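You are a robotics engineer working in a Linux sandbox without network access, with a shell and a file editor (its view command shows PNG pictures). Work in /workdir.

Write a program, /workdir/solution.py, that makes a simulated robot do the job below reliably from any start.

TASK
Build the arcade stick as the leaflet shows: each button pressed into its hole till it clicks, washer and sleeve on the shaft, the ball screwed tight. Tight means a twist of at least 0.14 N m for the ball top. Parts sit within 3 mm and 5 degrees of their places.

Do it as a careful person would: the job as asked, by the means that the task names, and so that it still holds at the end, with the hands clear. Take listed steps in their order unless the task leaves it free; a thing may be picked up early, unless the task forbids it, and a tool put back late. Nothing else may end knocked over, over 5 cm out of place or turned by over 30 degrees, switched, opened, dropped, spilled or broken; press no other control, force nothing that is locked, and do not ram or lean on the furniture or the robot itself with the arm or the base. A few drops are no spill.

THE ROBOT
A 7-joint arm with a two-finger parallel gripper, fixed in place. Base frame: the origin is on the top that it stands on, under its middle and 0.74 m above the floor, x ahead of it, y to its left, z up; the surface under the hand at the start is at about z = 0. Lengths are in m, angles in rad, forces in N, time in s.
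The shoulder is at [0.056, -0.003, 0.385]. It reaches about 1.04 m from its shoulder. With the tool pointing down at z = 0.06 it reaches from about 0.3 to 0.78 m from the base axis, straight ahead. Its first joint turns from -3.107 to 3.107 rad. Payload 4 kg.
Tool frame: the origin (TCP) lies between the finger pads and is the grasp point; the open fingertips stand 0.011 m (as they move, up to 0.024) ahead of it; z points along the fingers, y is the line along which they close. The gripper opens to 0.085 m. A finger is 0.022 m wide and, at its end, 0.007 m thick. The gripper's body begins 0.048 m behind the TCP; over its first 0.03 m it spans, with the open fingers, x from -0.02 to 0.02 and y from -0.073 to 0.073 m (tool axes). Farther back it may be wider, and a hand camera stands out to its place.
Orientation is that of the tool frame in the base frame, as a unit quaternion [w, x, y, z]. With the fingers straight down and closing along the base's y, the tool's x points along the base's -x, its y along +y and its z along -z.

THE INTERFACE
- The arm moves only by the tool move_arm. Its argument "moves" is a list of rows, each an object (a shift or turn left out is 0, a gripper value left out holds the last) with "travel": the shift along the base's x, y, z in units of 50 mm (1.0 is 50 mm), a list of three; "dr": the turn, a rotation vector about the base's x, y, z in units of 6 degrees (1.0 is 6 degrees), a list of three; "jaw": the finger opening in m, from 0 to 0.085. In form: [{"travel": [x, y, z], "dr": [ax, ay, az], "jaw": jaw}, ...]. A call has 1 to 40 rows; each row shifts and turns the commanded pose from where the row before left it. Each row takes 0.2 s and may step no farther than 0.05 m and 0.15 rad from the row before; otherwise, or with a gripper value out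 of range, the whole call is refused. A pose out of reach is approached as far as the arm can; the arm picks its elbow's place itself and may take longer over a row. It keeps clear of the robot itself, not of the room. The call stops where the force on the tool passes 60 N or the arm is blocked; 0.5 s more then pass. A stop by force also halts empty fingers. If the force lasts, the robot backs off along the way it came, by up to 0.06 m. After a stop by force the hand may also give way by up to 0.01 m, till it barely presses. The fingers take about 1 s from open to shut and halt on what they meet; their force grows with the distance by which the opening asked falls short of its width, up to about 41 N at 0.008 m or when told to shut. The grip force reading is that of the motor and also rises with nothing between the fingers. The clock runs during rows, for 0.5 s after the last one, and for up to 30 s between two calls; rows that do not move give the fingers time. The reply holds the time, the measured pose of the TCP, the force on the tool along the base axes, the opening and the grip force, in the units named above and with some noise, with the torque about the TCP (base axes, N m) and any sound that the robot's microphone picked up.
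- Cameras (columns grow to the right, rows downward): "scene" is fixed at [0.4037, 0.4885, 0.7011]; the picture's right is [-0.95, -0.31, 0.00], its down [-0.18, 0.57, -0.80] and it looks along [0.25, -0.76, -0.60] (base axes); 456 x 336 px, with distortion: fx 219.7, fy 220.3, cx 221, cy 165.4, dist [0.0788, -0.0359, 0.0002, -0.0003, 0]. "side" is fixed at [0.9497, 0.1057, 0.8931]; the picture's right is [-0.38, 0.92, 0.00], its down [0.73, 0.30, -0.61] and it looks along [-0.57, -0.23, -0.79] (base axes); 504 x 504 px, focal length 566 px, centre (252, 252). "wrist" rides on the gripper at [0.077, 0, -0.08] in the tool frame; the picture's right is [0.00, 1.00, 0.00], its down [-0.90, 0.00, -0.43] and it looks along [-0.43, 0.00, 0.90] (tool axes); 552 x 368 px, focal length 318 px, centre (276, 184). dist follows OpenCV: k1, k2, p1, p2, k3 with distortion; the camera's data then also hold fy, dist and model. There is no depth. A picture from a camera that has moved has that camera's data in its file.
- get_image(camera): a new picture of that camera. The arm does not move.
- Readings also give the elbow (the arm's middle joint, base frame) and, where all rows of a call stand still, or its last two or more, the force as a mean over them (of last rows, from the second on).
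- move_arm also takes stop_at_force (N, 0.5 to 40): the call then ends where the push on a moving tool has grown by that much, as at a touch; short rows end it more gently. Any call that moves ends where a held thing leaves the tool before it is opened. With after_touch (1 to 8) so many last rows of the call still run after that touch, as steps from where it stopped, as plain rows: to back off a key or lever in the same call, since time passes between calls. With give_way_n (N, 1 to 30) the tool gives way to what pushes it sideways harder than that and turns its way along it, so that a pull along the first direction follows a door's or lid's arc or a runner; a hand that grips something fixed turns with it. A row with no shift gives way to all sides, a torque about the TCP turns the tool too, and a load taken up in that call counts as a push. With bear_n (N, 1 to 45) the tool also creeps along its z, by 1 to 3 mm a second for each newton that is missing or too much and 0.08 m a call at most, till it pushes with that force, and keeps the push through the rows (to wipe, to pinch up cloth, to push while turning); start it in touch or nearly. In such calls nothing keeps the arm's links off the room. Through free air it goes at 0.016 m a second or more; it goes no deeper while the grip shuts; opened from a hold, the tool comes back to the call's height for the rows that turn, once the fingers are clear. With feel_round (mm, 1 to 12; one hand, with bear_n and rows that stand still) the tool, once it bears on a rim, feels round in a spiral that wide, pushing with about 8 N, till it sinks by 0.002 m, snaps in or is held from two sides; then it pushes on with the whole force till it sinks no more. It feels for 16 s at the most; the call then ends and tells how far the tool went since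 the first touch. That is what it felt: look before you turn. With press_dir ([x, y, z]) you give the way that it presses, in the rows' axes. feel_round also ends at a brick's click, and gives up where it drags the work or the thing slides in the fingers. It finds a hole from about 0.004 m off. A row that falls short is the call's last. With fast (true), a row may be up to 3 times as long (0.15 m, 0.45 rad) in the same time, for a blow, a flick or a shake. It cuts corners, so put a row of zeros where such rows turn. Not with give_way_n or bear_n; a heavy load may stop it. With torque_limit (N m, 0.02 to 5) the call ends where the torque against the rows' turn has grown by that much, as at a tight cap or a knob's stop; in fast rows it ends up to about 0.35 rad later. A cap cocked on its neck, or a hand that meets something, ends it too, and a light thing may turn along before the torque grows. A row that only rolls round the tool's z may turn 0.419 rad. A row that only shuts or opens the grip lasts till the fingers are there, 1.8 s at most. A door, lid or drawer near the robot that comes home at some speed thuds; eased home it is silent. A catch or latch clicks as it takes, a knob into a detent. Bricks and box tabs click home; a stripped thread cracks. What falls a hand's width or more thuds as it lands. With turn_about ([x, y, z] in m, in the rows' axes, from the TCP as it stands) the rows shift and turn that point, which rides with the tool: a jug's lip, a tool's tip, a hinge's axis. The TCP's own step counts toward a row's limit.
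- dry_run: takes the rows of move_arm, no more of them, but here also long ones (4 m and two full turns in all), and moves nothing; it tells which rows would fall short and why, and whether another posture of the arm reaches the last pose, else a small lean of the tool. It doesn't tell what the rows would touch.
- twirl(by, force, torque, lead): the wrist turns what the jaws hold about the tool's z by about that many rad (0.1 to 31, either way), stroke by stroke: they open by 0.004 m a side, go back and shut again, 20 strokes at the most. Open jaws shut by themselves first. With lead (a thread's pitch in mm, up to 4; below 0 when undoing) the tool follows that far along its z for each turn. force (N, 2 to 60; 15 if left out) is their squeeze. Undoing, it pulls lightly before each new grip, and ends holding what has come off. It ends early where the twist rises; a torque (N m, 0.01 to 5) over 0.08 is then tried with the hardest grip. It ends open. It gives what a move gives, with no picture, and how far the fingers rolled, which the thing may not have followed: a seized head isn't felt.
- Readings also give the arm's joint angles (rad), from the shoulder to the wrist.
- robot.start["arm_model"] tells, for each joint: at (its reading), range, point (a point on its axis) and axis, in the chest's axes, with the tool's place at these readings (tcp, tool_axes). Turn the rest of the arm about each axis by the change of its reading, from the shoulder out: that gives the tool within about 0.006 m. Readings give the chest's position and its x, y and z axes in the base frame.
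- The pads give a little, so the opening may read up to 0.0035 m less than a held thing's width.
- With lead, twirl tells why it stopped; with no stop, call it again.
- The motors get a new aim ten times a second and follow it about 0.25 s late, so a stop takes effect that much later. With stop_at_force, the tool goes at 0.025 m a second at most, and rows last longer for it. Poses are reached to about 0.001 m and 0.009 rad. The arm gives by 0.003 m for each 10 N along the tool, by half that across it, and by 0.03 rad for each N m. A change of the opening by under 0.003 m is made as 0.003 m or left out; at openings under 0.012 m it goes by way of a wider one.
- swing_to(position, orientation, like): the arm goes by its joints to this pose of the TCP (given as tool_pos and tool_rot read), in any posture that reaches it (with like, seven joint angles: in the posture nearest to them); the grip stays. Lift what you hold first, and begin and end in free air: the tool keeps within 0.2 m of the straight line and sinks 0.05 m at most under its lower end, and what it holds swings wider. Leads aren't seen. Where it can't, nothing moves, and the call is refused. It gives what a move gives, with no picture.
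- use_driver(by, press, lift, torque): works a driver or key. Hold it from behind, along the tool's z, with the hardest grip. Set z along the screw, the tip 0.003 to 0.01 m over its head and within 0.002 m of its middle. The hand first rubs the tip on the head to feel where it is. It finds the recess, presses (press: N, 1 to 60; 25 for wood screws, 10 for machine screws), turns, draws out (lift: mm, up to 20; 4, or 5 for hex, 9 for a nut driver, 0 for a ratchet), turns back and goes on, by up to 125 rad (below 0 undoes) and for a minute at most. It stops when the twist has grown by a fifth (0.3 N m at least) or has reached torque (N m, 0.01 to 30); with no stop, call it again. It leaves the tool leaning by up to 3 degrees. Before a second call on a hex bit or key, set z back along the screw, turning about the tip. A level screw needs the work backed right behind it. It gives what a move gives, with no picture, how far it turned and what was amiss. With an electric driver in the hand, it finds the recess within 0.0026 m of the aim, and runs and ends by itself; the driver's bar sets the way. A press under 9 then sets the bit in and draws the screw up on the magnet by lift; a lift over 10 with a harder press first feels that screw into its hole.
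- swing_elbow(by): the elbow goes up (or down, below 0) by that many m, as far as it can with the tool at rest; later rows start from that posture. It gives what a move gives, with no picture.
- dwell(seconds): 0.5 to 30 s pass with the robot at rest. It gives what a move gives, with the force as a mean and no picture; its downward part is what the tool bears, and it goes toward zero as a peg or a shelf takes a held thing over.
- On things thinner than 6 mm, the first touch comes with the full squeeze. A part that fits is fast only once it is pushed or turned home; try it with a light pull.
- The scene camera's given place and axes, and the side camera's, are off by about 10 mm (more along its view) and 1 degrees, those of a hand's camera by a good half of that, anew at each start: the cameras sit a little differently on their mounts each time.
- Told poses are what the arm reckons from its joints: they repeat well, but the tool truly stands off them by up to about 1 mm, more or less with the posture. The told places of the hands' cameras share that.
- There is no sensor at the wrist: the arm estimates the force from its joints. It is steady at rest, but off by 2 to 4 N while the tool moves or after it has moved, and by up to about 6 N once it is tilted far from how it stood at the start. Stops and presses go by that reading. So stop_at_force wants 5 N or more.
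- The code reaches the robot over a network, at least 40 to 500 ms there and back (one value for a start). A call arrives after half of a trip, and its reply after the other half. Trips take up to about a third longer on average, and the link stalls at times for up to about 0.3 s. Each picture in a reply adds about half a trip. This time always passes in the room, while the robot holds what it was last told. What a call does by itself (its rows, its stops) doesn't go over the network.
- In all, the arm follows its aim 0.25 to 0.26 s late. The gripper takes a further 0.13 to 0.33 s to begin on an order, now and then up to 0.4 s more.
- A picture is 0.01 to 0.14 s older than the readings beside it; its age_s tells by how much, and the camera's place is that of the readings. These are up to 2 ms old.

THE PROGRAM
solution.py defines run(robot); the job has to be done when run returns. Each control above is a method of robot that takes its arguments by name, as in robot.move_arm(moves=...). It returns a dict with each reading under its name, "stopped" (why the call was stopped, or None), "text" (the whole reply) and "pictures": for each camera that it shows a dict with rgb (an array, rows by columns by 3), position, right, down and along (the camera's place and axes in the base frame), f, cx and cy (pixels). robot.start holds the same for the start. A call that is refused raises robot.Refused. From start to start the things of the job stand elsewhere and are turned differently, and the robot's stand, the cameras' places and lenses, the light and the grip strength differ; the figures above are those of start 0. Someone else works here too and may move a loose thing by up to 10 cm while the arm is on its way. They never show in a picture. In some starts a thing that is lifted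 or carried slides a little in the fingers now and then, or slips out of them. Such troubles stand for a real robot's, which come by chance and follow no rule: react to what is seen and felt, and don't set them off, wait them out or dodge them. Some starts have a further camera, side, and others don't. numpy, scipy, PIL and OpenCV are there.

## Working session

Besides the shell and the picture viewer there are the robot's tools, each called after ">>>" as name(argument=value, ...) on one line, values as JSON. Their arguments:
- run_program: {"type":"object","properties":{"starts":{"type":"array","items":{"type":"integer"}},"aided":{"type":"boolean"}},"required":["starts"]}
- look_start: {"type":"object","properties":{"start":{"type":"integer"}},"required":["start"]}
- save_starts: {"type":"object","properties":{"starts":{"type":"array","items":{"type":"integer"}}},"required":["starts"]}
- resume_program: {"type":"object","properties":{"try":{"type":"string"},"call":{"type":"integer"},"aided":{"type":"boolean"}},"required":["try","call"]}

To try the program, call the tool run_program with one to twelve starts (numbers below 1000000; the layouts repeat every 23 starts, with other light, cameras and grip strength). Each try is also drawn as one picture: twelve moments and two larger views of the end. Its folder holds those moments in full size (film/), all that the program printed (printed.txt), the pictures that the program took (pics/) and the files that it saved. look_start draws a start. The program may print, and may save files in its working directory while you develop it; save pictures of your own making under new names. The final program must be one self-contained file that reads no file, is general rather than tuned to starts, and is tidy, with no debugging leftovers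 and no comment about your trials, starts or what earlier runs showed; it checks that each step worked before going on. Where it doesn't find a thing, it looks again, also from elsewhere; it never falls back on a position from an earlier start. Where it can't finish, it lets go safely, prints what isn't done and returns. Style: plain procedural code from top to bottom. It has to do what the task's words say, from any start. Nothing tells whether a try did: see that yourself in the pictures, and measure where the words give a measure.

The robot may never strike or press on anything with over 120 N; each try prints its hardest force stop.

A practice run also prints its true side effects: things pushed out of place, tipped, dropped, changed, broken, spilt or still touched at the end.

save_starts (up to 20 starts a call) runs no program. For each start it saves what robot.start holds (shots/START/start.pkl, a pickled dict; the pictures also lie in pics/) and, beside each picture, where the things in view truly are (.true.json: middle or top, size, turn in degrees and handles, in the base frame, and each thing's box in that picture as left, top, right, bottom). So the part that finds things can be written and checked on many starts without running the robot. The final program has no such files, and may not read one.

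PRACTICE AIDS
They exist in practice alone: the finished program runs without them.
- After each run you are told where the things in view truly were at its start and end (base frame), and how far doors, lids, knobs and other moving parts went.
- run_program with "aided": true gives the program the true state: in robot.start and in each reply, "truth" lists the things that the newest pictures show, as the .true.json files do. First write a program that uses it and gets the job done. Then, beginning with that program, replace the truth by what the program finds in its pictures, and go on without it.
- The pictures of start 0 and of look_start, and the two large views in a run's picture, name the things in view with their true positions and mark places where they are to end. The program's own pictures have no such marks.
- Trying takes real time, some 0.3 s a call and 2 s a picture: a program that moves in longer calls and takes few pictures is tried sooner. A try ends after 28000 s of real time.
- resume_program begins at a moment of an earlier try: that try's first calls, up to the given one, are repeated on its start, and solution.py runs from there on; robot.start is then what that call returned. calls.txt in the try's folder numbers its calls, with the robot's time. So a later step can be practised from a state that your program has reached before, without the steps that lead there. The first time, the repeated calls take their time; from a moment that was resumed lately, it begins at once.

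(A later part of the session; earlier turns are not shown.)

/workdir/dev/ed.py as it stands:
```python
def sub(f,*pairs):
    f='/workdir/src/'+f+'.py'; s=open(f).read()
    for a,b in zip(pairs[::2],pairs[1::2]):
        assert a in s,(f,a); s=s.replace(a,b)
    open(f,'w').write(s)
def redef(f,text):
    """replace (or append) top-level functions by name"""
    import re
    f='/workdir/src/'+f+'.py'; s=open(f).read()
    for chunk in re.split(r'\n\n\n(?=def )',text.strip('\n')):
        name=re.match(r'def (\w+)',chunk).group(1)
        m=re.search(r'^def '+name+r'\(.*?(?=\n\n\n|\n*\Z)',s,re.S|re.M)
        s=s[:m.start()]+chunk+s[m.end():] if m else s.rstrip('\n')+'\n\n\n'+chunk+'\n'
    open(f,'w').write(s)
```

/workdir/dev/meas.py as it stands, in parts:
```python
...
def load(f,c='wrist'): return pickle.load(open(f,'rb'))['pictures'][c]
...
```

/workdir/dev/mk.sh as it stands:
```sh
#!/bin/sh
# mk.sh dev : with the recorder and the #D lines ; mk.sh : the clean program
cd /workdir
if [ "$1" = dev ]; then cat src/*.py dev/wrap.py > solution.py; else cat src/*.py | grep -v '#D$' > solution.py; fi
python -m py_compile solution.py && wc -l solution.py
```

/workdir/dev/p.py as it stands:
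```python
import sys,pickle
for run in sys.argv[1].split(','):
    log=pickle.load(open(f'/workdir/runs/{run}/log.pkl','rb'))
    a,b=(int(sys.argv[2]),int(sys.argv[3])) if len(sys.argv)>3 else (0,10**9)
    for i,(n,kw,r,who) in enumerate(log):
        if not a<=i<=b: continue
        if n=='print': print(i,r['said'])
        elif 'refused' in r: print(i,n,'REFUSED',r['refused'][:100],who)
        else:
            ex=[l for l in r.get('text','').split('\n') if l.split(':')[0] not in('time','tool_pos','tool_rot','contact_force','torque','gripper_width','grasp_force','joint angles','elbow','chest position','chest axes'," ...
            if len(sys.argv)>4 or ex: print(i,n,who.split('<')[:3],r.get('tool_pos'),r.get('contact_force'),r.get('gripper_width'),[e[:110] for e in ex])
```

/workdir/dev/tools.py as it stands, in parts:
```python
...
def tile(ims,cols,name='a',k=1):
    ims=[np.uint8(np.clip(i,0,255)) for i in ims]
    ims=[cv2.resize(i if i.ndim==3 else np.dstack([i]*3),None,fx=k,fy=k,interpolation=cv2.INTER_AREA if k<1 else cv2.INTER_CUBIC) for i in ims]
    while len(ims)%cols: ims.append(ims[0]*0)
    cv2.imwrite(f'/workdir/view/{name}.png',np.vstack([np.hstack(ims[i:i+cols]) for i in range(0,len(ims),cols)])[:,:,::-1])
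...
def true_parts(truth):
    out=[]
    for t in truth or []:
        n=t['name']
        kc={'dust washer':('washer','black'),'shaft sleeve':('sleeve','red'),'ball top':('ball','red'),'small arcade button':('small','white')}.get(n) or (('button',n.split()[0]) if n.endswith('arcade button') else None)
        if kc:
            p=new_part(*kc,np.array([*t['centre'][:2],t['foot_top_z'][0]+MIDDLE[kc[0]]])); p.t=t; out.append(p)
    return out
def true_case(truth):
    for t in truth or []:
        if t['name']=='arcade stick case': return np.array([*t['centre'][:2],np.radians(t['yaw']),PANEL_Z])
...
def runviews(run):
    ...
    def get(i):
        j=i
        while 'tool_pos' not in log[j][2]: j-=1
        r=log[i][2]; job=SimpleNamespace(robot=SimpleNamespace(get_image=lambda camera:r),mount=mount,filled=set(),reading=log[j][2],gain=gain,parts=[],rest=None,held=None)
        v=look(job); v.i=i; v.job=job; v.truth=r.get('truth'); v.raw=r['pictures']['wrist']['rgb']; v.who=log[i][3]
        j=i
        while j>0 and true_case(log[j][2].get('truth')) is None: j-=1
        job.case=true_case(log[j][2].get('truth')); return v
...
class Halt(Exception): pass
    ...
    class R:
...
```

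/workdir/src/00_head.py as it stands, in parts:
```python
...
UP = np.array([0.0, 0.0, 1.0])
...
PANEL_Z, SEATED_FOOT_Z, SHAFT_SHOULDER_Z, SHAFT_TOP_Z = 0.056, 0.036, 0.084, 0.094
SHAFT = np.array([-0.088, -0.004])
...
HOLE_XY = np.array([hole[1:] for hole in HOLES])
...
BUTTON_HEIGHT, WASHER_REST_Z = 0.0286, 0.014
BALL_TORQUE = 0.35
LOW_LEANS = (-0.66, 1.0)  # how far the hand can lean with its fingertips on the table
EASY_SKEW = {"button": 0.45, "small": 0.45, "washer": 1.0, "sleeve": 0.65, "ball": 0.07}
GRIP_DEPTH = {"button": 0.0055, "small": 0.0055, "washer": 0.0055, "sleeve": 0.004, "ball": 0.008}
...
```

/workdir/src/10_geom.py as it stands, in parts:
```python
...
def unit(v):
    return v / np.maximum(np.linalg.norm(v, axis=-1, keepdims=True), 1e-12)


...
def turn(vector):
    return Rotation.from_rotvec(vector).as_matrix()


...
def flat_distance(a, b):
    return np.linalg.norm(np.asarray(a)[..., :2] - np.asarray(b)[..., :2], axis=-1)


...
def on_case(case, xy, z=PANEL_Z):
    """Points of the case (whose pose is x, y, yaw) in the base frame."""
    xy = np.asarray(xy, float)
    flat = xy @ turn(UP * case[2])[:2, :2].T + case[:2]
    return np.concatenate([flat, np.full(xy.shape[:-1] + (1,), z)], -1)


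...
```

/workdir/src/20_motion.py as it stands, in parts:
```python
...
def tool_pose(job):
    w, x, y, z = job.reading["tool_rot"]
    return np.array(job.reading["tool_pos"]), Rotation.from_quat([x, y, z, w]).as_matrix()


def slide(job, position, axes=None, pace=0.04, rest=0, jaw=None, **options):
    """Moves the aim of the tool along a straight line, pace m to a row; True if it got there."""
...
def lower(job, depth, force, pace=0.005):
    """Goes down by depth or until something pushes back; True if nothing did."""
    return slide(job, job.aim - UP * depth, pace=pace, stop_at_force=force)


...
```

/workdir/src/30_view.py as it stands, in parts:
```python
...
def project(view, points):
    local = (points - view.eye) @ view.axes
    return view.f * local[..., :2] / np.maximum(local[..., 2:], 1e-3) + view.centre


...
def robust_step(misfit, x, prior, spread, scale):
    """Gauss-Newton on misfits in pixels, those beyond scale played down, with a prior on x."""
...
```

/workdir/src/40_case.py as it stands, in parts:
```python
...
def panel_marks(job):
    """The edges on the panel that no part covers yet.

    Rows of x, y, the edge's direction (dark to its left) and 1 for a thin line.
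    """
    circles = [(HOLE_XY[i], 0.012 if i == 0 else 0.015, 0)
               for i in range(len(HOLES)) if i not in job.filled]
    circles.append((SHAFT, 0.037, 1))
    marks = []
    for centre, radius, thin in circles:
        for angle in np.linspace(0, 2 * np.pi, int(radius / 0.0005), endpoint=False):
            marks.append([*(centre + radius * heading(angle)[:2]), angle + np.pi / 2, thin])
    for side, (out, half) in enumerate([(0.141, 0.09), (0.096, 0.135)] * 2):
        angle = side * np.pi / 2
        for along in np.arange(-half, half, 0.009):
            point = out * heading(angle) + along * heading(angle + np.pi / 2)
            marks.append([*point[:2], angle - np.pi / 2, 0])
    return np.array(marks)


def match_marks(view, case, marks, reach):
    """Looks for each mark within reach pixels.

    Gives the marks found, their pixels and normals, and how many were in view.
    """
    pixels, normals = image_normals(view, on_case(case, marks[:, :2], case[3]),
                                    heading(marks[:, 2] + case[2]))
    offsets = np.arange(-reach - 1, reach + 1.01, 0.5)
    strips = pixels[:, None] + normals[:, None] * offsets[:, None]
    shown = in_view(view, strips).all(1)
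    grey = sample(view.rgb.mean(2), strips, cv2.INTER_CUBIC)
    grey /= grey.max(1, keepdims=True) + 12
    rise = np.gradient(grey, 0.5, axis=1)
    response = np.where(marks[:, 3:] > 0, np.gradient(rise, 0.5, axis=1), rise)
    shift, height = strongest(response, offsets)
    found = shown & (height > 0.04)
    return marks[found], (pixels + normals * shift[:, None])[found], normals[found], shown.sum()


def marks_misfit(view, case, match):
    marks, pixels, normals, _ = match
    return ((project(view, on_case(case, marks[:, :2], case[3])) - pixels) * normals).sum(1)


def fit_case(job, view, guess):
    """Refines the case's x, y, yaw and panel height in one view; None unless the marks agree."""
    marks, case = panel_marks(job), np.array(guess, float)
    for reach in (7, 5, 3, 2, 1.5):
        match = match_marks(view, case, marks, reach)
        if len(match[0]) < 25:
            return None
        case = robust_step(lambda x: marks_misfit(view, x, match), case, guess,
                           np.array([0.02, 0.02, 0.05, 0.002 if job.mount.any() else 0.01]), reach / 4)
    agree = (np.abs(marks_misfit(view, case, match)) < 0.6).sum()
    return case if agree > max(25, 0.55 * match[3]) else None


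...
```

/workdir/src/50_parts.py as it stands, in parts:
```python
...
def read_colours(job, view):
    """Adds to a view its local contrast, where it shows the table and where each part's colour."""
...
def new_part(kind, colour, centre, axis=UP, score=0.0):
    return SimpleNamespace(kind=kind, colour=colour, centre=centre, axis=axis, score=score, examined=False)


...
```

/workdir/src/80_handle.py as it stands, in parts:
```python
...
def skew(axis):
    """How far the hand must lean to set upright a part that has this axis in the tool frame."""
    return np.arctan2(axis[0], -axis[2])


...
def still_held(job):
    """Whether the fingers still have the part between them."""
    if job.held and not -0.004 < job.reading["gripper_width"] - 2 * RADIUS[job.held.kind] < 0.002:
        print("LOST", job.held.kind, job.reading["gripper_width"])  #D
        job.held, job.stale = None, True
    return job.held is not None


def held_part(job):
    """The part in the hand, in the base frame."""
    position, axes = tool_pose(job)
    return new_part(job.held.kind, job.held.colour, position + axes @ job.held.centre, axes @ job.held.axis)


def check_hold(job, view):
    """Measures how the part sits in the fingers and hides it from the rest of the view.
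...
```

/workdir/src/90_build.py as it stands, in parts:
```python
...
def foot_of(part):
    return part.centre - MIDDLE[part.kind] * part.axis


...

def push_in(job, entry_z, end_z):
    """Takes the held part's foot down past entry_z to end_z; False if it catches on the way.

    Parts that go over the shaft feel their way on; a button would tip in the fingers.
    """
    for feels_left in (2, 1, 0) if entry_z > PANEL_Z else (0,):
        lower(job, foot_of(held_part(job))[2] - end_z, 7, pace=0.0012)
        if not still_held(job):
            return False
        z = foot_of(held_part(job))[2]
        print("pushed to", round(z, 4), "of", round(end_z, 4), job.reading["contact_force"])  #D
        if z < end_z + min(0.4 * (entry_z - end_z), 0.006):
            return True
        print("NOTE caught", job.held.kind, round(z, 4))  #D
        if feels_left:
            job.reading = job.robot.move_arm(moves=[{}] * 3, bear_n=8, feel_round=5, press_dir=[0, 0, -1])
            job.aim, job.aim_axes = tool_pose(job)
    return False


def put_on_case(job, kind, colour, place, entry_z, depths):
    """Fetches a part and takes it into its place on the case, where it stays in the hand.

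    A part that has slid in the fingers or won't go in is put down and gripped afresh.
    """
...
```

```bash
cd /workdir && python dev/p.py 014_start7 30 140 | cut -c1-200; echo; python dev/p.py 014_start14 30 90 | cut -c1-200
```

```text
32 STEP white button 1 62.0
36 grasp [-1.63  0.93  0.    2.09  2.23  0.32  0.24] lean -0.4 doubt 0.021
38 seen white small [-0.0467 -0.4659  0.02  ] [0. 0. 1.] 0.86
41 seen white small [-0.0469 -0.4665  0.02  ] [0. 0. 1.] 0.76
51 hold [ 2.2  0.  18. ] ([2.8, 0.0, 18.0], -0.4, 0.63) ([1.9, 0.1, 19.3], -0.4, 0.64)
52 case [ 0.2002 -0.4792  2.3542  0.056 ] shift [ -0.2   0.4 -57.4]
55 hold [ 2.8  0.  18. ] ([2.6, 0.6, 18.0], -0.4, 0.62) ([3.4, 0.7, 15.3], -0.45, 0.69)
56 case [ 0.2006 -0.4794  2.3557  0.056 ] shift [ 1.2  0.2 -7.4]
58 move_arm ['slide', 'lower', 'push_in'] [0.1689, -0.5391, 0.0901] [-2.9, -0.1, 1.7] 0.0268 ['stopped in row 9: the force on the tool changed by as much as was asked; the commanded pose now lies on t
59 pushed to 0.0526 of 0.048 [-2.9, -0.1, 1.7]
60 NOTE caught small 0.0526
66 hold [ 2.6  0.6 18. ] ([2.4, 1.0, 18.0], -0.4, 0.54) ([0.9, 0.6, 20.1], -0.42, 0.59)
68 move_arm ['slide', 'lower', 'set_down'] [0.4073, -0.4407, 0.0375] [-0.2, -1.1, 1.4] 0.0268 ['stopped in row 9: the force on the tool changed by as much as was asked; the commanded pose now lies on 
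73 grasp [-0.9   1.04  0.    1.44 -0.    0.66 -1.05] lean 0.0 doubt 0.05
75 seen white small [ 0.4048 -0.4383  0.02  ] [0. 0. 1.] 0.89
78 seen white small [ 0.4047 -0.4384  0.02  ] [0. 0. 1.] 0.87
87 hold [-0.  -0.  18.8] ([-1.6, 0.8, 18.8], -0.0, 0.67) ([-2.1, 0.9, 19.2], -0.02, 0.68)
88 case [ 0.1998 -0.4794  2.3543  0.0567] shift [  0.8  -0.7 -53.9]
91 hold [-1.6  0.8 18.8] ([-1.2, 1.0, 18.8], -0.0, 0.7) ([1.4, 1.1, 11.4], -0.06, 0.7)
92 case [ 0.1999 -0.4799  2.3544  0.0568] shift [-0.3 -0.2 -7.6]
95 pushed to 0.0441 of 0.044 [-0.5, -0.3, -0.1]
101 move_arm ['slide', 'lower', 'touch_height'] [0.1639, -0.5378, 0.0883] [-0.5, 0.3, 3.0] 0.0 ['heard: snap', 'stopped in row 24: the force on the tool changed by as much as was asked; the commanded 
102 pressed 0 -0.0005 True
104 STEP red button 2 162.1
109 grasp [-0.94  0.94  0.    1.77 -0.    0.43 -0.87] lean 0.0 doubt 0.064
111 seen red button [ 0.3372 -0.3819  0.02  ] [0. 0. 1.] 0.84
114 seen red button [ 0.3375 -0.3821  0.02  ] [0. 0. 1.] 0.88
123 hold [-0.   0.  17.9] ([-0.3, 0.7, 17.9], -0.0, 0.73) ([-2.3, 0.4, 20.5], 0.02, 0.84)
124 case [ 0.1994 -0.4793  2.3554  0.056 ] shift [ -0.1  -0.5 -54. ]
127 hold [-0.3  0.7 17.9] ([-0.6, 0.6, 17.9], -0.0, 0.73) ([-0.6, 0.7, 17.3], -0.04, 0.73)
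128 case [ 0.1992 -0.4798  2.3554  0.057 ] shift [-0.9 -0.7 -6.6]
130 move_arm ['slide', 'lower', 'push_in'] [0.2054, -0.498, 0.0909] [1.1, 0.3, 1.9] 0.0328 ['stopped in row 9: the force on the tool changed by as much as was asked; the commanded pose now lies on the
131 pushed to 0.053 of 0.044 [1.1, 0.3, 1.9]
132 NOTE caught button 0.053
138 hold [-0.6  0.6 17.9] ([-2.8, 0.7, 17.9], -0.0, 0.9) ([-2.6, 0.8, 18.0], 0.02, 0.92)
140 move_arm ['slide', 'lower', 'set_down'] [0.4406, -0.4915, 0.0381] [-0.8, -1.5, 2.3] 0.0328 ['stopped in row 9: the force on the tool changed by as much as was asked; the commanded pose now lies on

33 grasp [-0.18  1.02  0.    1.59  0.62  0.45  1.58] lean -0.3 doubt 0.018
35 seen white small [ 0.6048 -0.182   0.02  ] [0. 0. 1.] 0.94
38 seen white small [ 0.6051 -0.1827  0.02  ] [0. 0. 1.] 0.87
46 hold [ 1.3 -0.  18.8] ([-1.4, 0.5, 18.8], -0.3, 0.71) ([-0.2, 0.6, 17.4], -0.34, 0.75)
47 case [ 3.801e-01 -6.000e-04 -8.652e-01  5.590e-02] shift [  2.4  -1.  -58.3]
50 hold [-1.4  0.5 18.8] ([-0.8, 0.0, 18.8], -0.3, 0.59) ([-1.7, 0.0, 20.4], -0.38, 0.67)
51 case [ 3.798e-01 -7.000e-04 -8.628e-01  5.640e-02] shift [-0.2  0.1 -7. ]
53 move_arm ['slide', 'lower', 'push_in'] [0.4255, 0.0534, 0.0911] [-0.4, 0.1, 2.8] 0.0266 ['stopped in row 9: the force on the tool changed by as much as was asked; the commanded pose now lies on the
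54 pushed to 0.0536 of 0.048 [-0.4, 0.1, 2.8]
55 NOTE caught small 0.0536
60 hold [-1.4  0.5 18.8] ([0.1, -0.2, 18.8], -0.3, 0.53) ([-2.0, 0.1, 21.2], -0.34, 0.64)
62 move_arm ['slide', 'lower', 'set_down'] [0.447, -0.2302, 0.0386] [1.4, 0.7, 2.4] 0.0266 ['stopped in row 9: the force on the tool changed by as much as was asked; the commanded pose now lies on the
67 grasp [-0.54  0.91  0.    1.87 -0.    0.36 -0.52] lean 0.0 doubt 0.041
69 seen white small [ 0.4431 -0.2278  0.02  ] [0. 0. 1.] 0.93
72 seen white small [ 0.4426 -0.2273  0.02  ] [0. 0. 1.] 0.81
80 hold [-0.  -0.  18.4] ([-0.7, -0.0, 18.4], -0.0, 0.65) ([0.3, -0.2, 16.5], -0.02, 0.69)
81 case [ 3.800e-01 -4.000e-04 -8.654e-01  5.640e-02] shift [  0.7  -3.3 -54.1]
84 hold [-0.7 -0.  18.4] ([-0.5, -0.3, 18.4], -0.0, 0.8) ([5.4, 0.0, 14.4], 0.23, 0.86)
85 case [ 3.799e-01 -3.000e-04 -8.652e-01  5.630e-02] shift [-0.3 -0.  -6.5]
88 pushed to 0.0442 of 0.044 [-0.5, 3.0, 3.4]
```

```bash
cd /workdir/dev && cat > off.py <<'EOF'
# true offset of the held part from its place at push_in, in tool axes; and the error split into hold / case
import sys,re
from tools import *
np.set_printoptions(precision=1,suppress=True)
for d in sorted(glob.glob(f'/workdir/runs/{sys.argv[1]}*')):
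    log=pickle.load(open(d+'/log.pkl','rb')); print(d.split('/')[-1])
    tc=None; last=None
    for i,(n,kw,r,who) in enumerate(log):
        if true_case(r.get('truth')) is not None: tc=true_case(r['truth'])
        if n=='print' and r['said'].startswith('case ['): est=np.array([float(x) for x in re.findall(r'-?\d+\.?\d*(?:e[-+]\d+)?',r['said'].split('shift')[0])])
        if who.startswith('slide<lower<push_in') and last is not None and 'line_up' in last[3]:
            q=last[2]; pos=np.array(q['tool_pos']); w,x,y,z=q['tool_rot']; R=Rotation.from_quat([x,y,z,w]).as_matrix()
            P=true_parts(q['truth']); 
            if not P: continue
            p=min(P,key=lambda p:np.linalg.norm(p.t['centre']-pos))
            pl=np.vstack([HOLE_XY,SHAFT]); H=on_case(tc,pl); k=flat_distance(H,p.centre).argmin()
            yaw=np.arctan2(R[1,0],R[0,0]); Q=turn(UP*yaw)[:2,:2]
            off=(p.centre-H[k])[:2]@Q*1000; ce=(on_case(est,pl[k])-H[k])[:2]@Q*1000
            caught=log[i+2][2].get('said','').startswith('NOTE caught')
            print('  ',i,p.colour,p.kind,k,'lean %.1f'%skew(UP@R),'off',off,'case err',ce,'rest',off-ce,'tilt %.1f'%p.t['tilt'],'CAUGHT' if caught else '')
        if 'tool_pos' in r: last=(n,kw,r,who)
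EOF
python off.py 014
```

```text
014_start14
   53 white small 0 lean -0.3 off [1.6 0.7] case err [-1.8  0.3] rest [3.5 0.3] tilt 0.0 CAUGHT
   87 white small 0 lean -0.0 off [ 1.9 -0. ] case err [-1.8  0.4] rest [ 3.6 -0.4] tilt 1.0 
   130 red button 1 lean -0.2 off [ 2.1 -0.5] case err [-1.1  0.8] rest [ 3.2 -1.3] tilt 0.0 
   163 yellow button 2 lean -0.0 off [1.1 0.4] case err [-1.4  0.6] rest [ 2.5 -0.2] tilt 1.0 
   196 green button 3 lean -0.4 off [2.7 0.7] case err [-1.4  0.4] rest [4.1 0.3] tilt 0.0 
   229 blue button 4 lean 0.0 off [-0.8  0.9] case err [-3.1 -0.2] rest [2.3 1.1] tilt 0.0 
   262 blue button 5 lean 0.0 off [1.2 0.2] case err [-0.5  1.2] rest [ 1.7 -1. ] tilt 0.0 
   303 green button 6 lean -0.0 off [-0.   1.2] case err [-0.9  0.9] rest [0.9 0.4] tilt 0.0 
   339 yellow button 7 lean -0.0 off [1.6 0.2] case err [-1.6  0.4] rest [ 3.2 -0.2] tilt 0.0 
   463 red button 8 lean 0.1 off [-0.4  0. ] case err [-2.4 -0.9] rest [2. 1.] tilt 0.0 
   510 black washer 9 lean 0.6 off [ 0.2 -0.6] case err [0.5 0.5] rest [-0.3 -1.1] tilt 1.0 
   547 red sleeve 9 lean -0.2 off [-0.6 -0.7] case err [-1.3  0.5] rest [ 0.8 -1.2] tilt 0.0 
   580 red ball 9 lean -0.0 off [ 0.6 -0.9] case err [-1.9  0.2] rest [ 2.5 -1. ] tilt 0.0 
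014_start4
   57 white small 0 lean -0.2 off [0.3 0.2] case err [-1.4  0.8] rest [ 1.7 -0.6] tilt 0.0 
   92 red button 1 lean -0.3 off [2.3 0.2] case err [-0.9  0.8] rest [ 3.2 -0.6] tilt 0.0 CAUGHT
   128 red button 1 lean -0.0 off [1.3 0.1] case err [-1.   0.7] rest [ 2.3 -0.6] tilt 0.0 
   164 yellow button 2 lean 0.2 off [-0. -0.] case err [-1.3  0.7] rest [ 1.2 -0.7] tilt 0.0 
   225 green button 3 lean -0.0 off [1.  0.7] case err [-1.3  0.4] rest [2.3 0.4] tilt 0.0 
   268 blue button 4 lean -0.2 off [1.3 0.7] case err [-1.4  0.1] rest [2.7 0.6] tilt 0.0 
   302 blue button 5 lean -0.1 off [-0.8 -0. ] case err [-1.   0.8] rest [ 0.3 -0.8] tilt 0.0 
   335 green button 6 lean -0.2 off [ 1.5 -1.6] case err [-0.9  0.7] rest [ 2.4 -2.2] tilt 0.0 
   370 yellow button 7 lean 0.0 off [ 1.1 -0.9] case err [-1.8 -0.1] rest [ 2.9 -0.8] tilt 0.0 
   571 red button 8 lean -0.0 off [-1.9 -0. ] case err [-0.4  0.5] rest [-1.6 -0.5] tilt 0.0 CAUGHT
   698 red button 8 lean 0.0 off [1.  1.1] case err [-1.6 -0.7] rest [2.6 1.8] tilt 0.0 
   743 black washer 9 lean 0.5 off [ 0.  -1.2] case err [-1.6 -0.3] rest [ 1.6 -1. ] tilt 0.0 
   776 red sleeve 9 lean 0.0 off [-1.3  0.6] case err [-2.4 -0.6] rest [1.1 1.2] tilt 0.0 
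   818 red ball 9 lean -0.0 off [-0.4  0.1] case err [-2.1 -0.5] rest [1.8 0.6] tilt 0.0 
014_start5
   52 white small 0 lean -0.1 off [0.8 0.6] case err [0.2 1.4] rest [ 0.6 -0.7] tilt 0.0 
   91 red button 1 lean 0.0 off [2.1 0.7] case err [-1.6 -0.1] rest [3.7 0.8] tilt 1.0 
   124 yellow button 2 lean -0.1 off [ 1. -0.] case err [-1.5  0.5] rest [ 2.5 -0.5] tilt 0.0 
   187 green button 3 lean 0.0 off [1.  0.1] case err [-1.6  1. ] rest [ 2.6 -1. ] tilt 0.0 
   227 blue button 4 lean 0.0 off [ 1.1 -0.9] case err [-1.7  0.9] rest [ 2.8 -1.8] tilt 0.0 
   261 blue button 5 lean -0.0 off [ 0.9 -0.3] case err [-0.8 -1.2] rest [1.7 0.9] tilt 0.0 
   294 green button 6 lean 0.0 off [ 0. -0.] case err [-0.6  0.9] rest [ 0.6 -0.9] tilt 0.0 
   329 yellow button 7 lean -0.0 off [-1.  0.] case err [-2.2  0.5] rest [ 1.2 -0.5] tilt 0.0 
   391 red button 8 lean -0.0 off [ 0. -0.] case err [-1.9 -0.4] rest [1.9 0.4] tilt 0.0 
   451 black washer 9 lean -0.0 off [-0.9 -0.3] case err [-2.6 -0.2] rest [ 1.6 -0.1] tilt 0.0 
   485 red sleeve 9 lean 0.0 off [-1.6  1.6] case err [-2.6  0. ] rest [1.  1.5] tilt 0.0 CAUGHT
   540 red ball 9 lean -0.0 off [0. 0.] case err [-2.6 -0.3] rest [2.6 0.3] tilt 0.0 
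014_start7
   58 white small 0 lean -0.4 off [ 1.7 -0.2] case err [ 0.7 -0.1] rest [ 1.  -0.2] tilt 0.0 CAUGHT
   94 white small 0 lean 0.0 off [ 1.1 -0. ] case err [ 0.7 -0.5] rest [0.4 0.5] tilt 0.0 
   130 red button 1 lean -0.0 off [1.1 0.4] case err [1.1 0.2] rest [0.  0.3] tilt 0.0 CAUGHT
   166 red button 1 lean 0.0 off [-0.3  0.2] case err [1.  0.3] rest [-1.2 -0.1] tilt 0.0 
   222 yellow button 2 lean -0.0 off [0.7 0.6] case err [ 0.5 -0.2] rest [0.2 0.7] tilt 0.0 
   259 green button 3 lean 0.4 off [-0.9 -0.5] case err [-0.7 -0. ] rest [-0.2 -0.4] tilt 0.0 
   296 blue button 4 lean -0.1 off [1.3 0.8] case err [0.3 0.2] rest [1.  0.6] tilt 0.0 
   329 blue button 5 lean 0.0 off [ 0.1 -0.8] case err [ 1.2 -0.1] rest [-1.1 -0.7] tilt 0.0 
   364 green button 6 lean 0.0 off [-0.1  0.9] case err [ 0.3 -0.7] rest [-0.4  1.6] tilt 0.0 
   402 yellow button 7 lean 0.2 off [-0.6  0.3] case err [ 0.2 -0. ] rest [-0.8  0.3] tilt 0.0 
   446 red button 8 lean -0.0 off [-1.1  0.2] case err [0.3 0.3] rest [-1.4 -0.2] tilt 1.0 
   492 black washer 9 lean 0.3 off [ 0.5 -0.3] case err [ 0.4 -0.4] rest [0.1 0.2] tilt 1.0 
   526 red sleeve 9 lean -0.2 off [-0.4  0.1] case err [-0.  -0.6] rest [-0.4  0.7] tilt 0.0 
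   579 red ball 9 lean -0.0 off [-0.7 -0.8] case err [ 0.1 -0.6] rest [-0.8 -0.2] tilt 0.0 
```

```bash
cd /workdir/dev && cat > t.py <<'EOF'
from tools import *
ims=[]
for run,idx,filled in (('014_start4',(395,399,805),8),('014_start5',(438,),9)):
    log,get=runviews(run)
    for i in idx:
        while log[i][0]!='get_image': i-=1
        v=get(i); v.job.filled=set(range(filled if i<700 else 9)); m=match_marks(v,v.job.case,panel_marks(v.job),7); im=v.raw.copy()
        for p in m[1]: cv2.circle(im,tuple(np.int32(p).tolist()),2,(255,0,255),-1)
        print(i,len(m[0]),m[3]); ims.append(im)
tile(ims,2)
EOF
python t.py
```

```text
395 59 69
399 42 50
805 91 106
438 107 108
```

View /workdir/view/a.png

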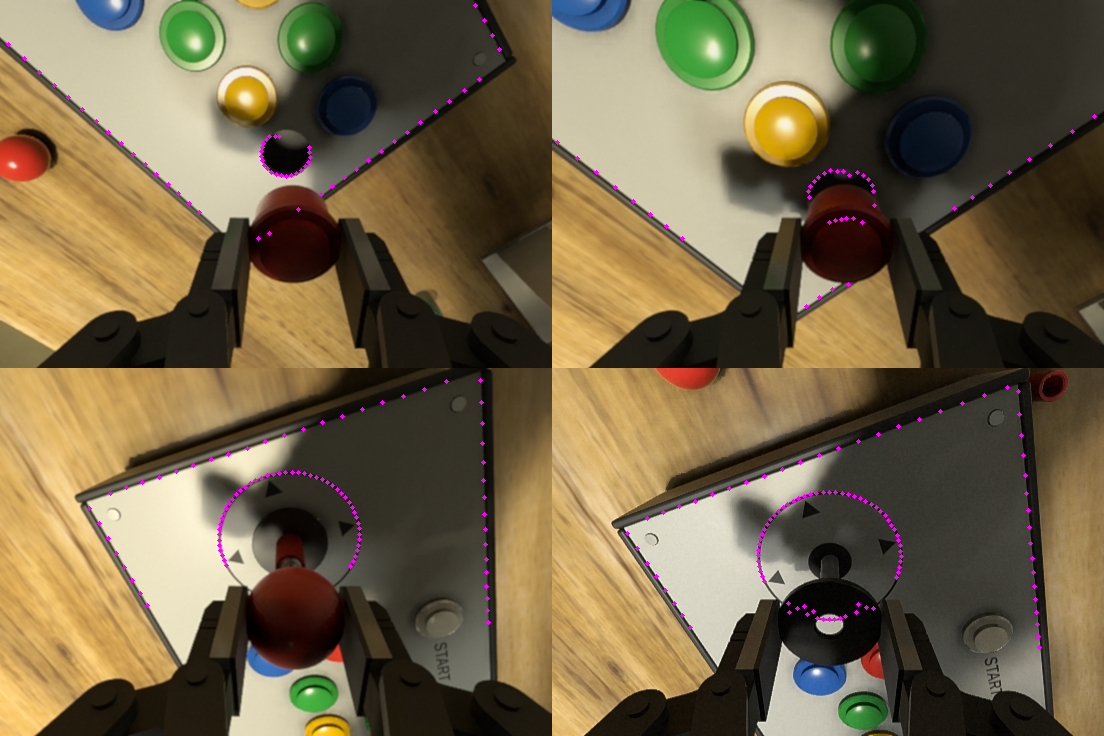

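```bash
cd /workdir/dev && cat > mkline.py <<'EOF'
# all line_up views with job state (replayed), for offline tests
from tools import *
import copy,re
out=[]
for run in sys.argv[1:]:
    log,get=runviews(run); filled=set(); 
    for i,(n,kw,r,who) in enumerate(log):
        if n=='print' and r['said'].startswith('STEP'):
            s=r['said'].split(); col=s[1]
            if s[2]=='button': k=int(s[3])-1; filled=set(range(k)); kind='small' if k==0 else 'button'
            else: filled=set(range(9)); kind=s[1]; col={'washer':'black'}.get(kind,'red'); k=9
        if n=='get_image' and 'line_up' in who:
            v=get(i); said=log[i+1][2]['said']; nums=[float(x) for x in re.findall(r'-?\d+\.?\d*(?:e[-+]\d+)?',said)]
            v.job.filled=set(filled); v.job.held=new_part(kind,col,np.array(nums[:3])/1000,np.array([np.sin(nums[6]),0,-np.cos(nums[6])])); v.k=k; v.run=run
            v.job.robot=None; out.append(v)
            v.tint={c:v.tint[c] for c in v.tint}
for v in out: del v.tint,v.relief,v.table,v.rgb
pickle.dump(out,open('line.pkl','wb')); print(len(out))
EOF
python mkline.py 014_start4 014_start5 014_start7 014_start14 013_start0 013_start2 013_start12 013_start6 013_start3
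cat >> tools.py <<'EOF'
def lineviews(sel=None):
    for v in pickle.load(open('/workdir/dev/line.pkl','rb')):
        if sel is None or sel(v):
            v.rgb=cv2.GaussianBlur(np.float32(v.raw),(0,0),0.7); read_colours(v.job,v); yield v
EOF
cat > t.py <<'EOF'
import tools
from tools import *
tools.print=lambda *a:None
for v in lineviews():
    job=v.job; check_hold(job,v); c=fit_case(job,v,job.case)
    marks,case=panel_marks(job),job.case.copy()
    for reach in (7,5,3,2,1.5):
        match=match_marks(v,case,marks,reach)
        case=robust_step(lambda x: marks_misfit(v,x,match),case,job.case,np.array([.02,.02,.05,.002]),reach/4)
    m=np.abs(marks_misfit(v,case,match))
    if c is None or (m<.6).sum()<0.7*match[3] or (m<.6).sum()<35: print(v.run,v.i,v.k,c is not None,match[3],len(m),(m<.6).sum(),(m<1).sum())
EOF
python t.py
```

```text
256
014_start4 160 2 True 119 117 72 95
014_start4 327 6 True 164 164 111 134
014_start4 331 6 True 97 95 54 67
014_start4 399 8 False 30 27 27 27
014_start4 408 8 False 27 24 24 24
014_start4 417 8 False 28 25 25 25
014_start4 426 8 False 29 26 26 26
014_start4 435 8 False 30 27 27 27
014_start4 465 8 False 29 26 26 26
014_start4 474 8 False 31 28 28 28
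014_start4 483 8 False 26 24 24 24
014_start4 492 8 False 29 26 25 26
014_start4 501 8 False 29 26 26 26
014_start4 531 8 False 31 28 28 28
014_start4 540 8 False 27 24 24 24
014_start4 549 8 False 29 26 26 26
014_start4 558 8 False 20 20 20 20
014_start4 601 8 False 27 24 24 24
014_start4 610 8 False 28 25 25 25
014_start4 619 8 False 29 26 26 26
014_start4 628 8 False 29 26 26 26
014_start4 637 8 False 30 27 26 26
014_start4 667 8 False 31 29 28 28
014_start4 676 8 False 29 26 26 26
014_start4 685 8 False 27 24 23 24
014_start4 694 8 True 32 30 29 30
014_start4 739 9 True 62 62 41 48
014_start4 768 9 True 104 104 66 81
014_start4 772 9 True 97 97 58 78
014_start4 801 9 True 105 105 69 84
014_start4 805 9 False 92 92 50 90
014_start4 814 9 True 92 92 53 69
014_start5 87 1 True 133 128 90 109
014_start5 387 8 True 37 37 34 37
014_start5 434 9 True 105 105 66 78
014_start5 438 9 False 90 90 47 64
014_start5 447 9 True 90 90 50 63
014_start5 477 9 True 114 114 77 91
014_start5 481 9 True 103 103 62 79
014_start5 532 9 True 119 119 80 96
014_start5 536 9 True 104 104 65 80
014_start7 122 1 True 310 303 208 271
014_start7 158 1 True 313 308 204 279
014_start7 442 8 True 36 33 31 33
014_start7 488 9 True 74 74 50 54
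014_start7 575 9 True 98 98 60 78
014_start14 225 4 True 62 62 35 43
014_start14 331 7 True 164 162 97 145
014_start14 335 7 True 64 63 44 58
013_start0 86 1 True 220 216 152 193
013_start0 263 6 True 188 182 116 154
013_start0 377 9 True 101 101 67 80
013_start0 381 9 True 87 87 50 68
013_start2 85 1 True 143 130 96 113
013_start2 122 2 True 141 140 95 112
013_start2 170 3 True 132 131 89 116
013_start2 227 4 True 113 112 77 102
013_start2 422 9 True 87 87 56 70
013_start2 426 9 True 81 81 54 61
013_start12 87 1 True 150 144 95 127
013_start12 204 4 True 110 109 65 91
013_start12 388 8 True 31 31 29 31
013_start12 423 9 True 108 108 70 80
013_start12 427 9 True 96 96 56 69
013_start6 86 1 True 215 209 147 184
013_start6 193 3 True 123 123 84 105
013_start6 292 6 True 178 178 117 142
013_start3 84 1 True 172 169 119 145
013_start3 127 2 True 156 152 100 126
013_start3 385 9 True 119 119 83 99
013_start3 389 9 True 102 102 66 78
```

```bash
cd /workdir/dev && python - <<'EOF'
from ed import *
sub('40_case',"""    response = np.where(marks[:, 3:] > 0, np.gradient(rise, 0.5, axis=1), rise)
""","""    line_width = 0.001 * view.f / np.linalg.norm(on_case(case, SHAFT) - view.eye)
    trough = ndimage.gaussian_filter1d(np.gradient(rise, 0.5, axis=1), line_width) * max(line_width, 1)
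    response = np.where(marks[:, 3:] > 0, trough, rise)
""","np.arange(-half, half, 0.009)","np.arange(-half, half, 0.006)","len(match[0]) < 25","len(match[0]) < 18","agree > max(25, 0.55","agree > max(18, 0.55")
EOF
cat > t.py <<'EOF'
import tools
from tools import *
tools.print=lambda *a:None
S={}
for v in lineviews():
    job=v.job; check_hold(job,v); c=fit_case(job,v,job.case)
    marks,case=panel_marks(job),job.case.copy()
    for reach in (7,5,3,2,1.5):
        match=match_marks(v,case,marks,reach)
        case=robust_step(lambda x: marks_misfit(v,x,match),case,job.case,np.array([.02,.02,.05,.002]),reach/4)
    e=marks_misfit(v,case,match); m=np.abs(e); M=match[0]; edge=(abs(M[:,0])>.14)|(abs(M[:,1])>.095)
    for name,sel in (('ring',M[:,3]>0),('edge',edge),('hole',~edge&(M[:,3]==0))): S.setdefault((v.run,name),[]).extend(e[sel])
    if c is None or (m<.6).sum()<0.66*match[3] or (m<.6).sum()<30: print(v.run,v.i,v.k,c is not None,match[3],len(m),(m<.6).sum(),(m<1).sum())
for k,e in S.items(): print(k,np.percentile(e,[16,50,84]).round(2))
EOF
python t.py
```

```text
014_start4 124 1 True 139 131 85 114
014_start4 160 2 True 132 130 83 108
014_start4 331 6 True 109 105 64 72
014_start4 558 8 True 27 27 25 27
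014_start4 772 9 True 118 117 76 88
014_start4 805 9 True 113 113 73 82
014_start4 814 9 True 113 113 73 81
014_start5 87 1 True 145 139 87 104
014_start5 120 2 True 159 148 93 123
014_start5 438 9 True 110 106 68 73
014_start5 447 9 True 111 107 68 74
014_start7 218 2 True 153 150 98 125
014_start7 484 9 True 93 93 60 70
014_start7 488 9 True 91 91 59 64
014_start14 225 4 True 76 75 48 57
014_start14 295 6 True 195 187 121 148
014_start14 539 9 True 115 115 72 84
014_start14 543 9 True 102 98 64 74
013_start0 90 1 True 177 170 99 133
013_start2 50 0 True 182 181 106 148
013_start2 85 1 True 158 145 100 115
013_start2 122 2 True 156 149 91 120
013_start2 290 6 True 221 216 141 170
013_start2 294 6 True 153 139 97 112
013_start12 87 1 True 166 140 101 113
013_start12 124 2 True 151 146 84 107
013_start12 204 4 True 122 121 74 97
013_start12 427 9 True 120 111 77 81
013_start6 90 1 True 174 167 99 136
013_start6 292 6 True 202 201 133 174
013_start3 84 1 True 190 182 118 146
013_start3 127 2 True 173 163 101 133
('014_start4', 'ring') [-1.47 -0.37  0.41]
('014_start4', 'edge') [-0.24 -0.05  0.09]
('014_start4', 'hole') [-0.2   0.21  0.65]
('014_start5', 'ring') [-1.48 -0.27  0.07]
('014_start5', 'edge') [-0.33 -0.09  0.04]
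('014_start5', 'hole') [-0.51 -0.    0.36]
('014_start7', 'ring') [-1.35 -0.16  0.45]
('014_start7', 'edge') [-0.59 -0.13  0.08]
('014_start7', 'hole') [-0.21  0.19  0.54]
('014_start14', 'ring') [-1.17 -0.11  0.5 ]
('014_start14', 'edge') [-0.65 -0.15  0.01]
('014_start14', 'hole') [-0.4   0.07  0.43]
('013_start0', 'ring') [-1.22 -0.08  0.13]
('013_start0', 'edge') [-0.93 -0.14  0.01]
('013_start0', 'hole') [-0.34  0.07  0.44]
('013_start2', 'ring') [-0.95 -0.03  0.59]
('013_start2', 'edge') [-0.65 -0.15  0.05]
('013_start2', 'hole') [-0.49  0.04  0.53]
('013_start12', 'ring') [-1.24 -0.21  0.2 ]
('013_start12', 'edge') [-0.73 -0.12  0.03]
('013_start12', 'hole') [-0.53 -0.03  0.35]
('013_start6', 'ring') [-0.75 -0.01  0.51]
('013_start6', 'edge') [-0.54 -0.13  0.05]
('013_start6', 'hole') [-0.29  0.17  0.68]
('013_start3', 'ring') [-0.55 -0.06  0.12]
('013_start3', 'edge') [-0.95 -0.17  0.05]
('013_start3', 'hole') [-0.48 -0.    0.41]
```

```bash
cd /workdir/dev && cat > t.py <<'EOF'
import tools
from tools import *
tools.print=lambda *a:None
ims=[]
for v in lineviews(lambda v:(v.run,v.i) in (('014_start5',438),('014_start4',805),('013_start2',122),('014_start14',225))):
    job=v.job; check_hold(job,v); c=fit_case(job,v,job.case); k=2.4
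    im=cv2.resize(v.raw[80:260,176:376],None,fx=k,fy=k,interpolation=cv2.INTER_CUBIC); im=np.uint8(255*(im/255)**.7)
    m=match_marks(v,c,panel_marks(job),1.5)
    for p in project(v,on_case(c,panel_marks(job)[::2,:2],c[3])): cv2.circle(im,tuple(np.int32((p-[176,80]+.5)*k).tolist()),1,(0,255,255),-1)
    for p in m[1][1::2]: cv2.circle(im,tuple(np.int32((p-[176,80]+.5)*k).tolist()),1,(255,0,255),-1)
    ims.append(im); print(c-job.case)
tile(ims,2)
EOF
python t.py
```

```text
[-0.0015 -0.0017  0.0006 -0.0007]
[-0.0026  0.0008  0.0004 -0.0011]
[-0.0023  0.0019  0.0077 -0.001 ]
[-0.0023  0.      0.0008 -0.0005]
```

View /workdir/view/a.png

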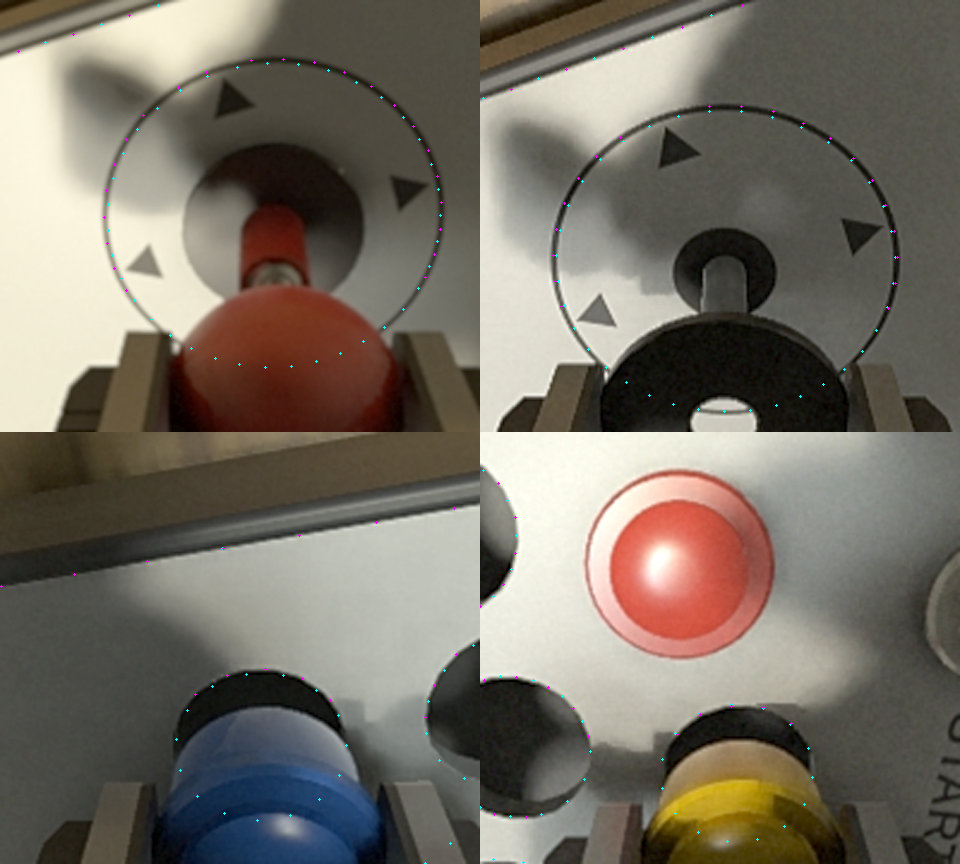

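```bash
cd /workdir/dev && python - <<'EOF'
from ed import *
sub('40_case',"""    agree = (np.abs(marks_misfit(view, case, match)) < 0.6).sum()
""","""    agree = (np.abs(marks_misfit(view, case, match)) < max(0.6, 0.0004 * view.f / (view.eye[2] - PANEL_Z))).sum()
""")
sub('00_head',"""BALL_TORQUE = 0.35
""","""BALL_TORQUE = 0.35
NUDGES = 0.0007 * np.array([[0, 0], [-2, 0], [2, 0], [-1, 2], [-1, -2], [1, 2], [1, -2], [-4, 0], [4, 0]])
""")
redef('90_build','''
def push_in(job, entry_z, end_z):
    """Takes the held part's foot down past entry_z to end_z; False if it won't go.

    Where it catches, a button is tried a little to each side; the other parts feel their way on.
    """
    over, sides = job.aim, unit(job.aim_axes.T[:2] * [1, 1, 0])
    on_shaft = entry_z > PANEL_Z
    for nudge in NUDGES[:3] if on_shaft else NUDGES:
        if nudge.any() and on_shaft:
            job.reading = job.robot.move_arm(moves=[{}] * 3, bear_n=8, feel_round=5, press_dir=[0, 0, -1])
            job.aim, job.aim_axes = tool_pose(job)
        elif nudge.any():
            slide(job, over + nudge @ sides, pace=0.003)
        lower(job, foot_of(held_part(job))[2] - end_z, 7, pace=0.0012)
        if not still_held(job):
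            return False
        z = foot_of(held_part(job))[2]
        print("pushed to", round(z, 4), "of", round(end_z, 4), job.reading["contact_force"])  #D
        if z < end_z + min(0.4 * (entry_z - end_z), 0.006):
            return True
        print("NOTE caught", job.held.kind, round(z, 4))  #D
    return False
''')
EOF
cd .. && dev/mk.sh dev
```

```text
1413 solution.py
```

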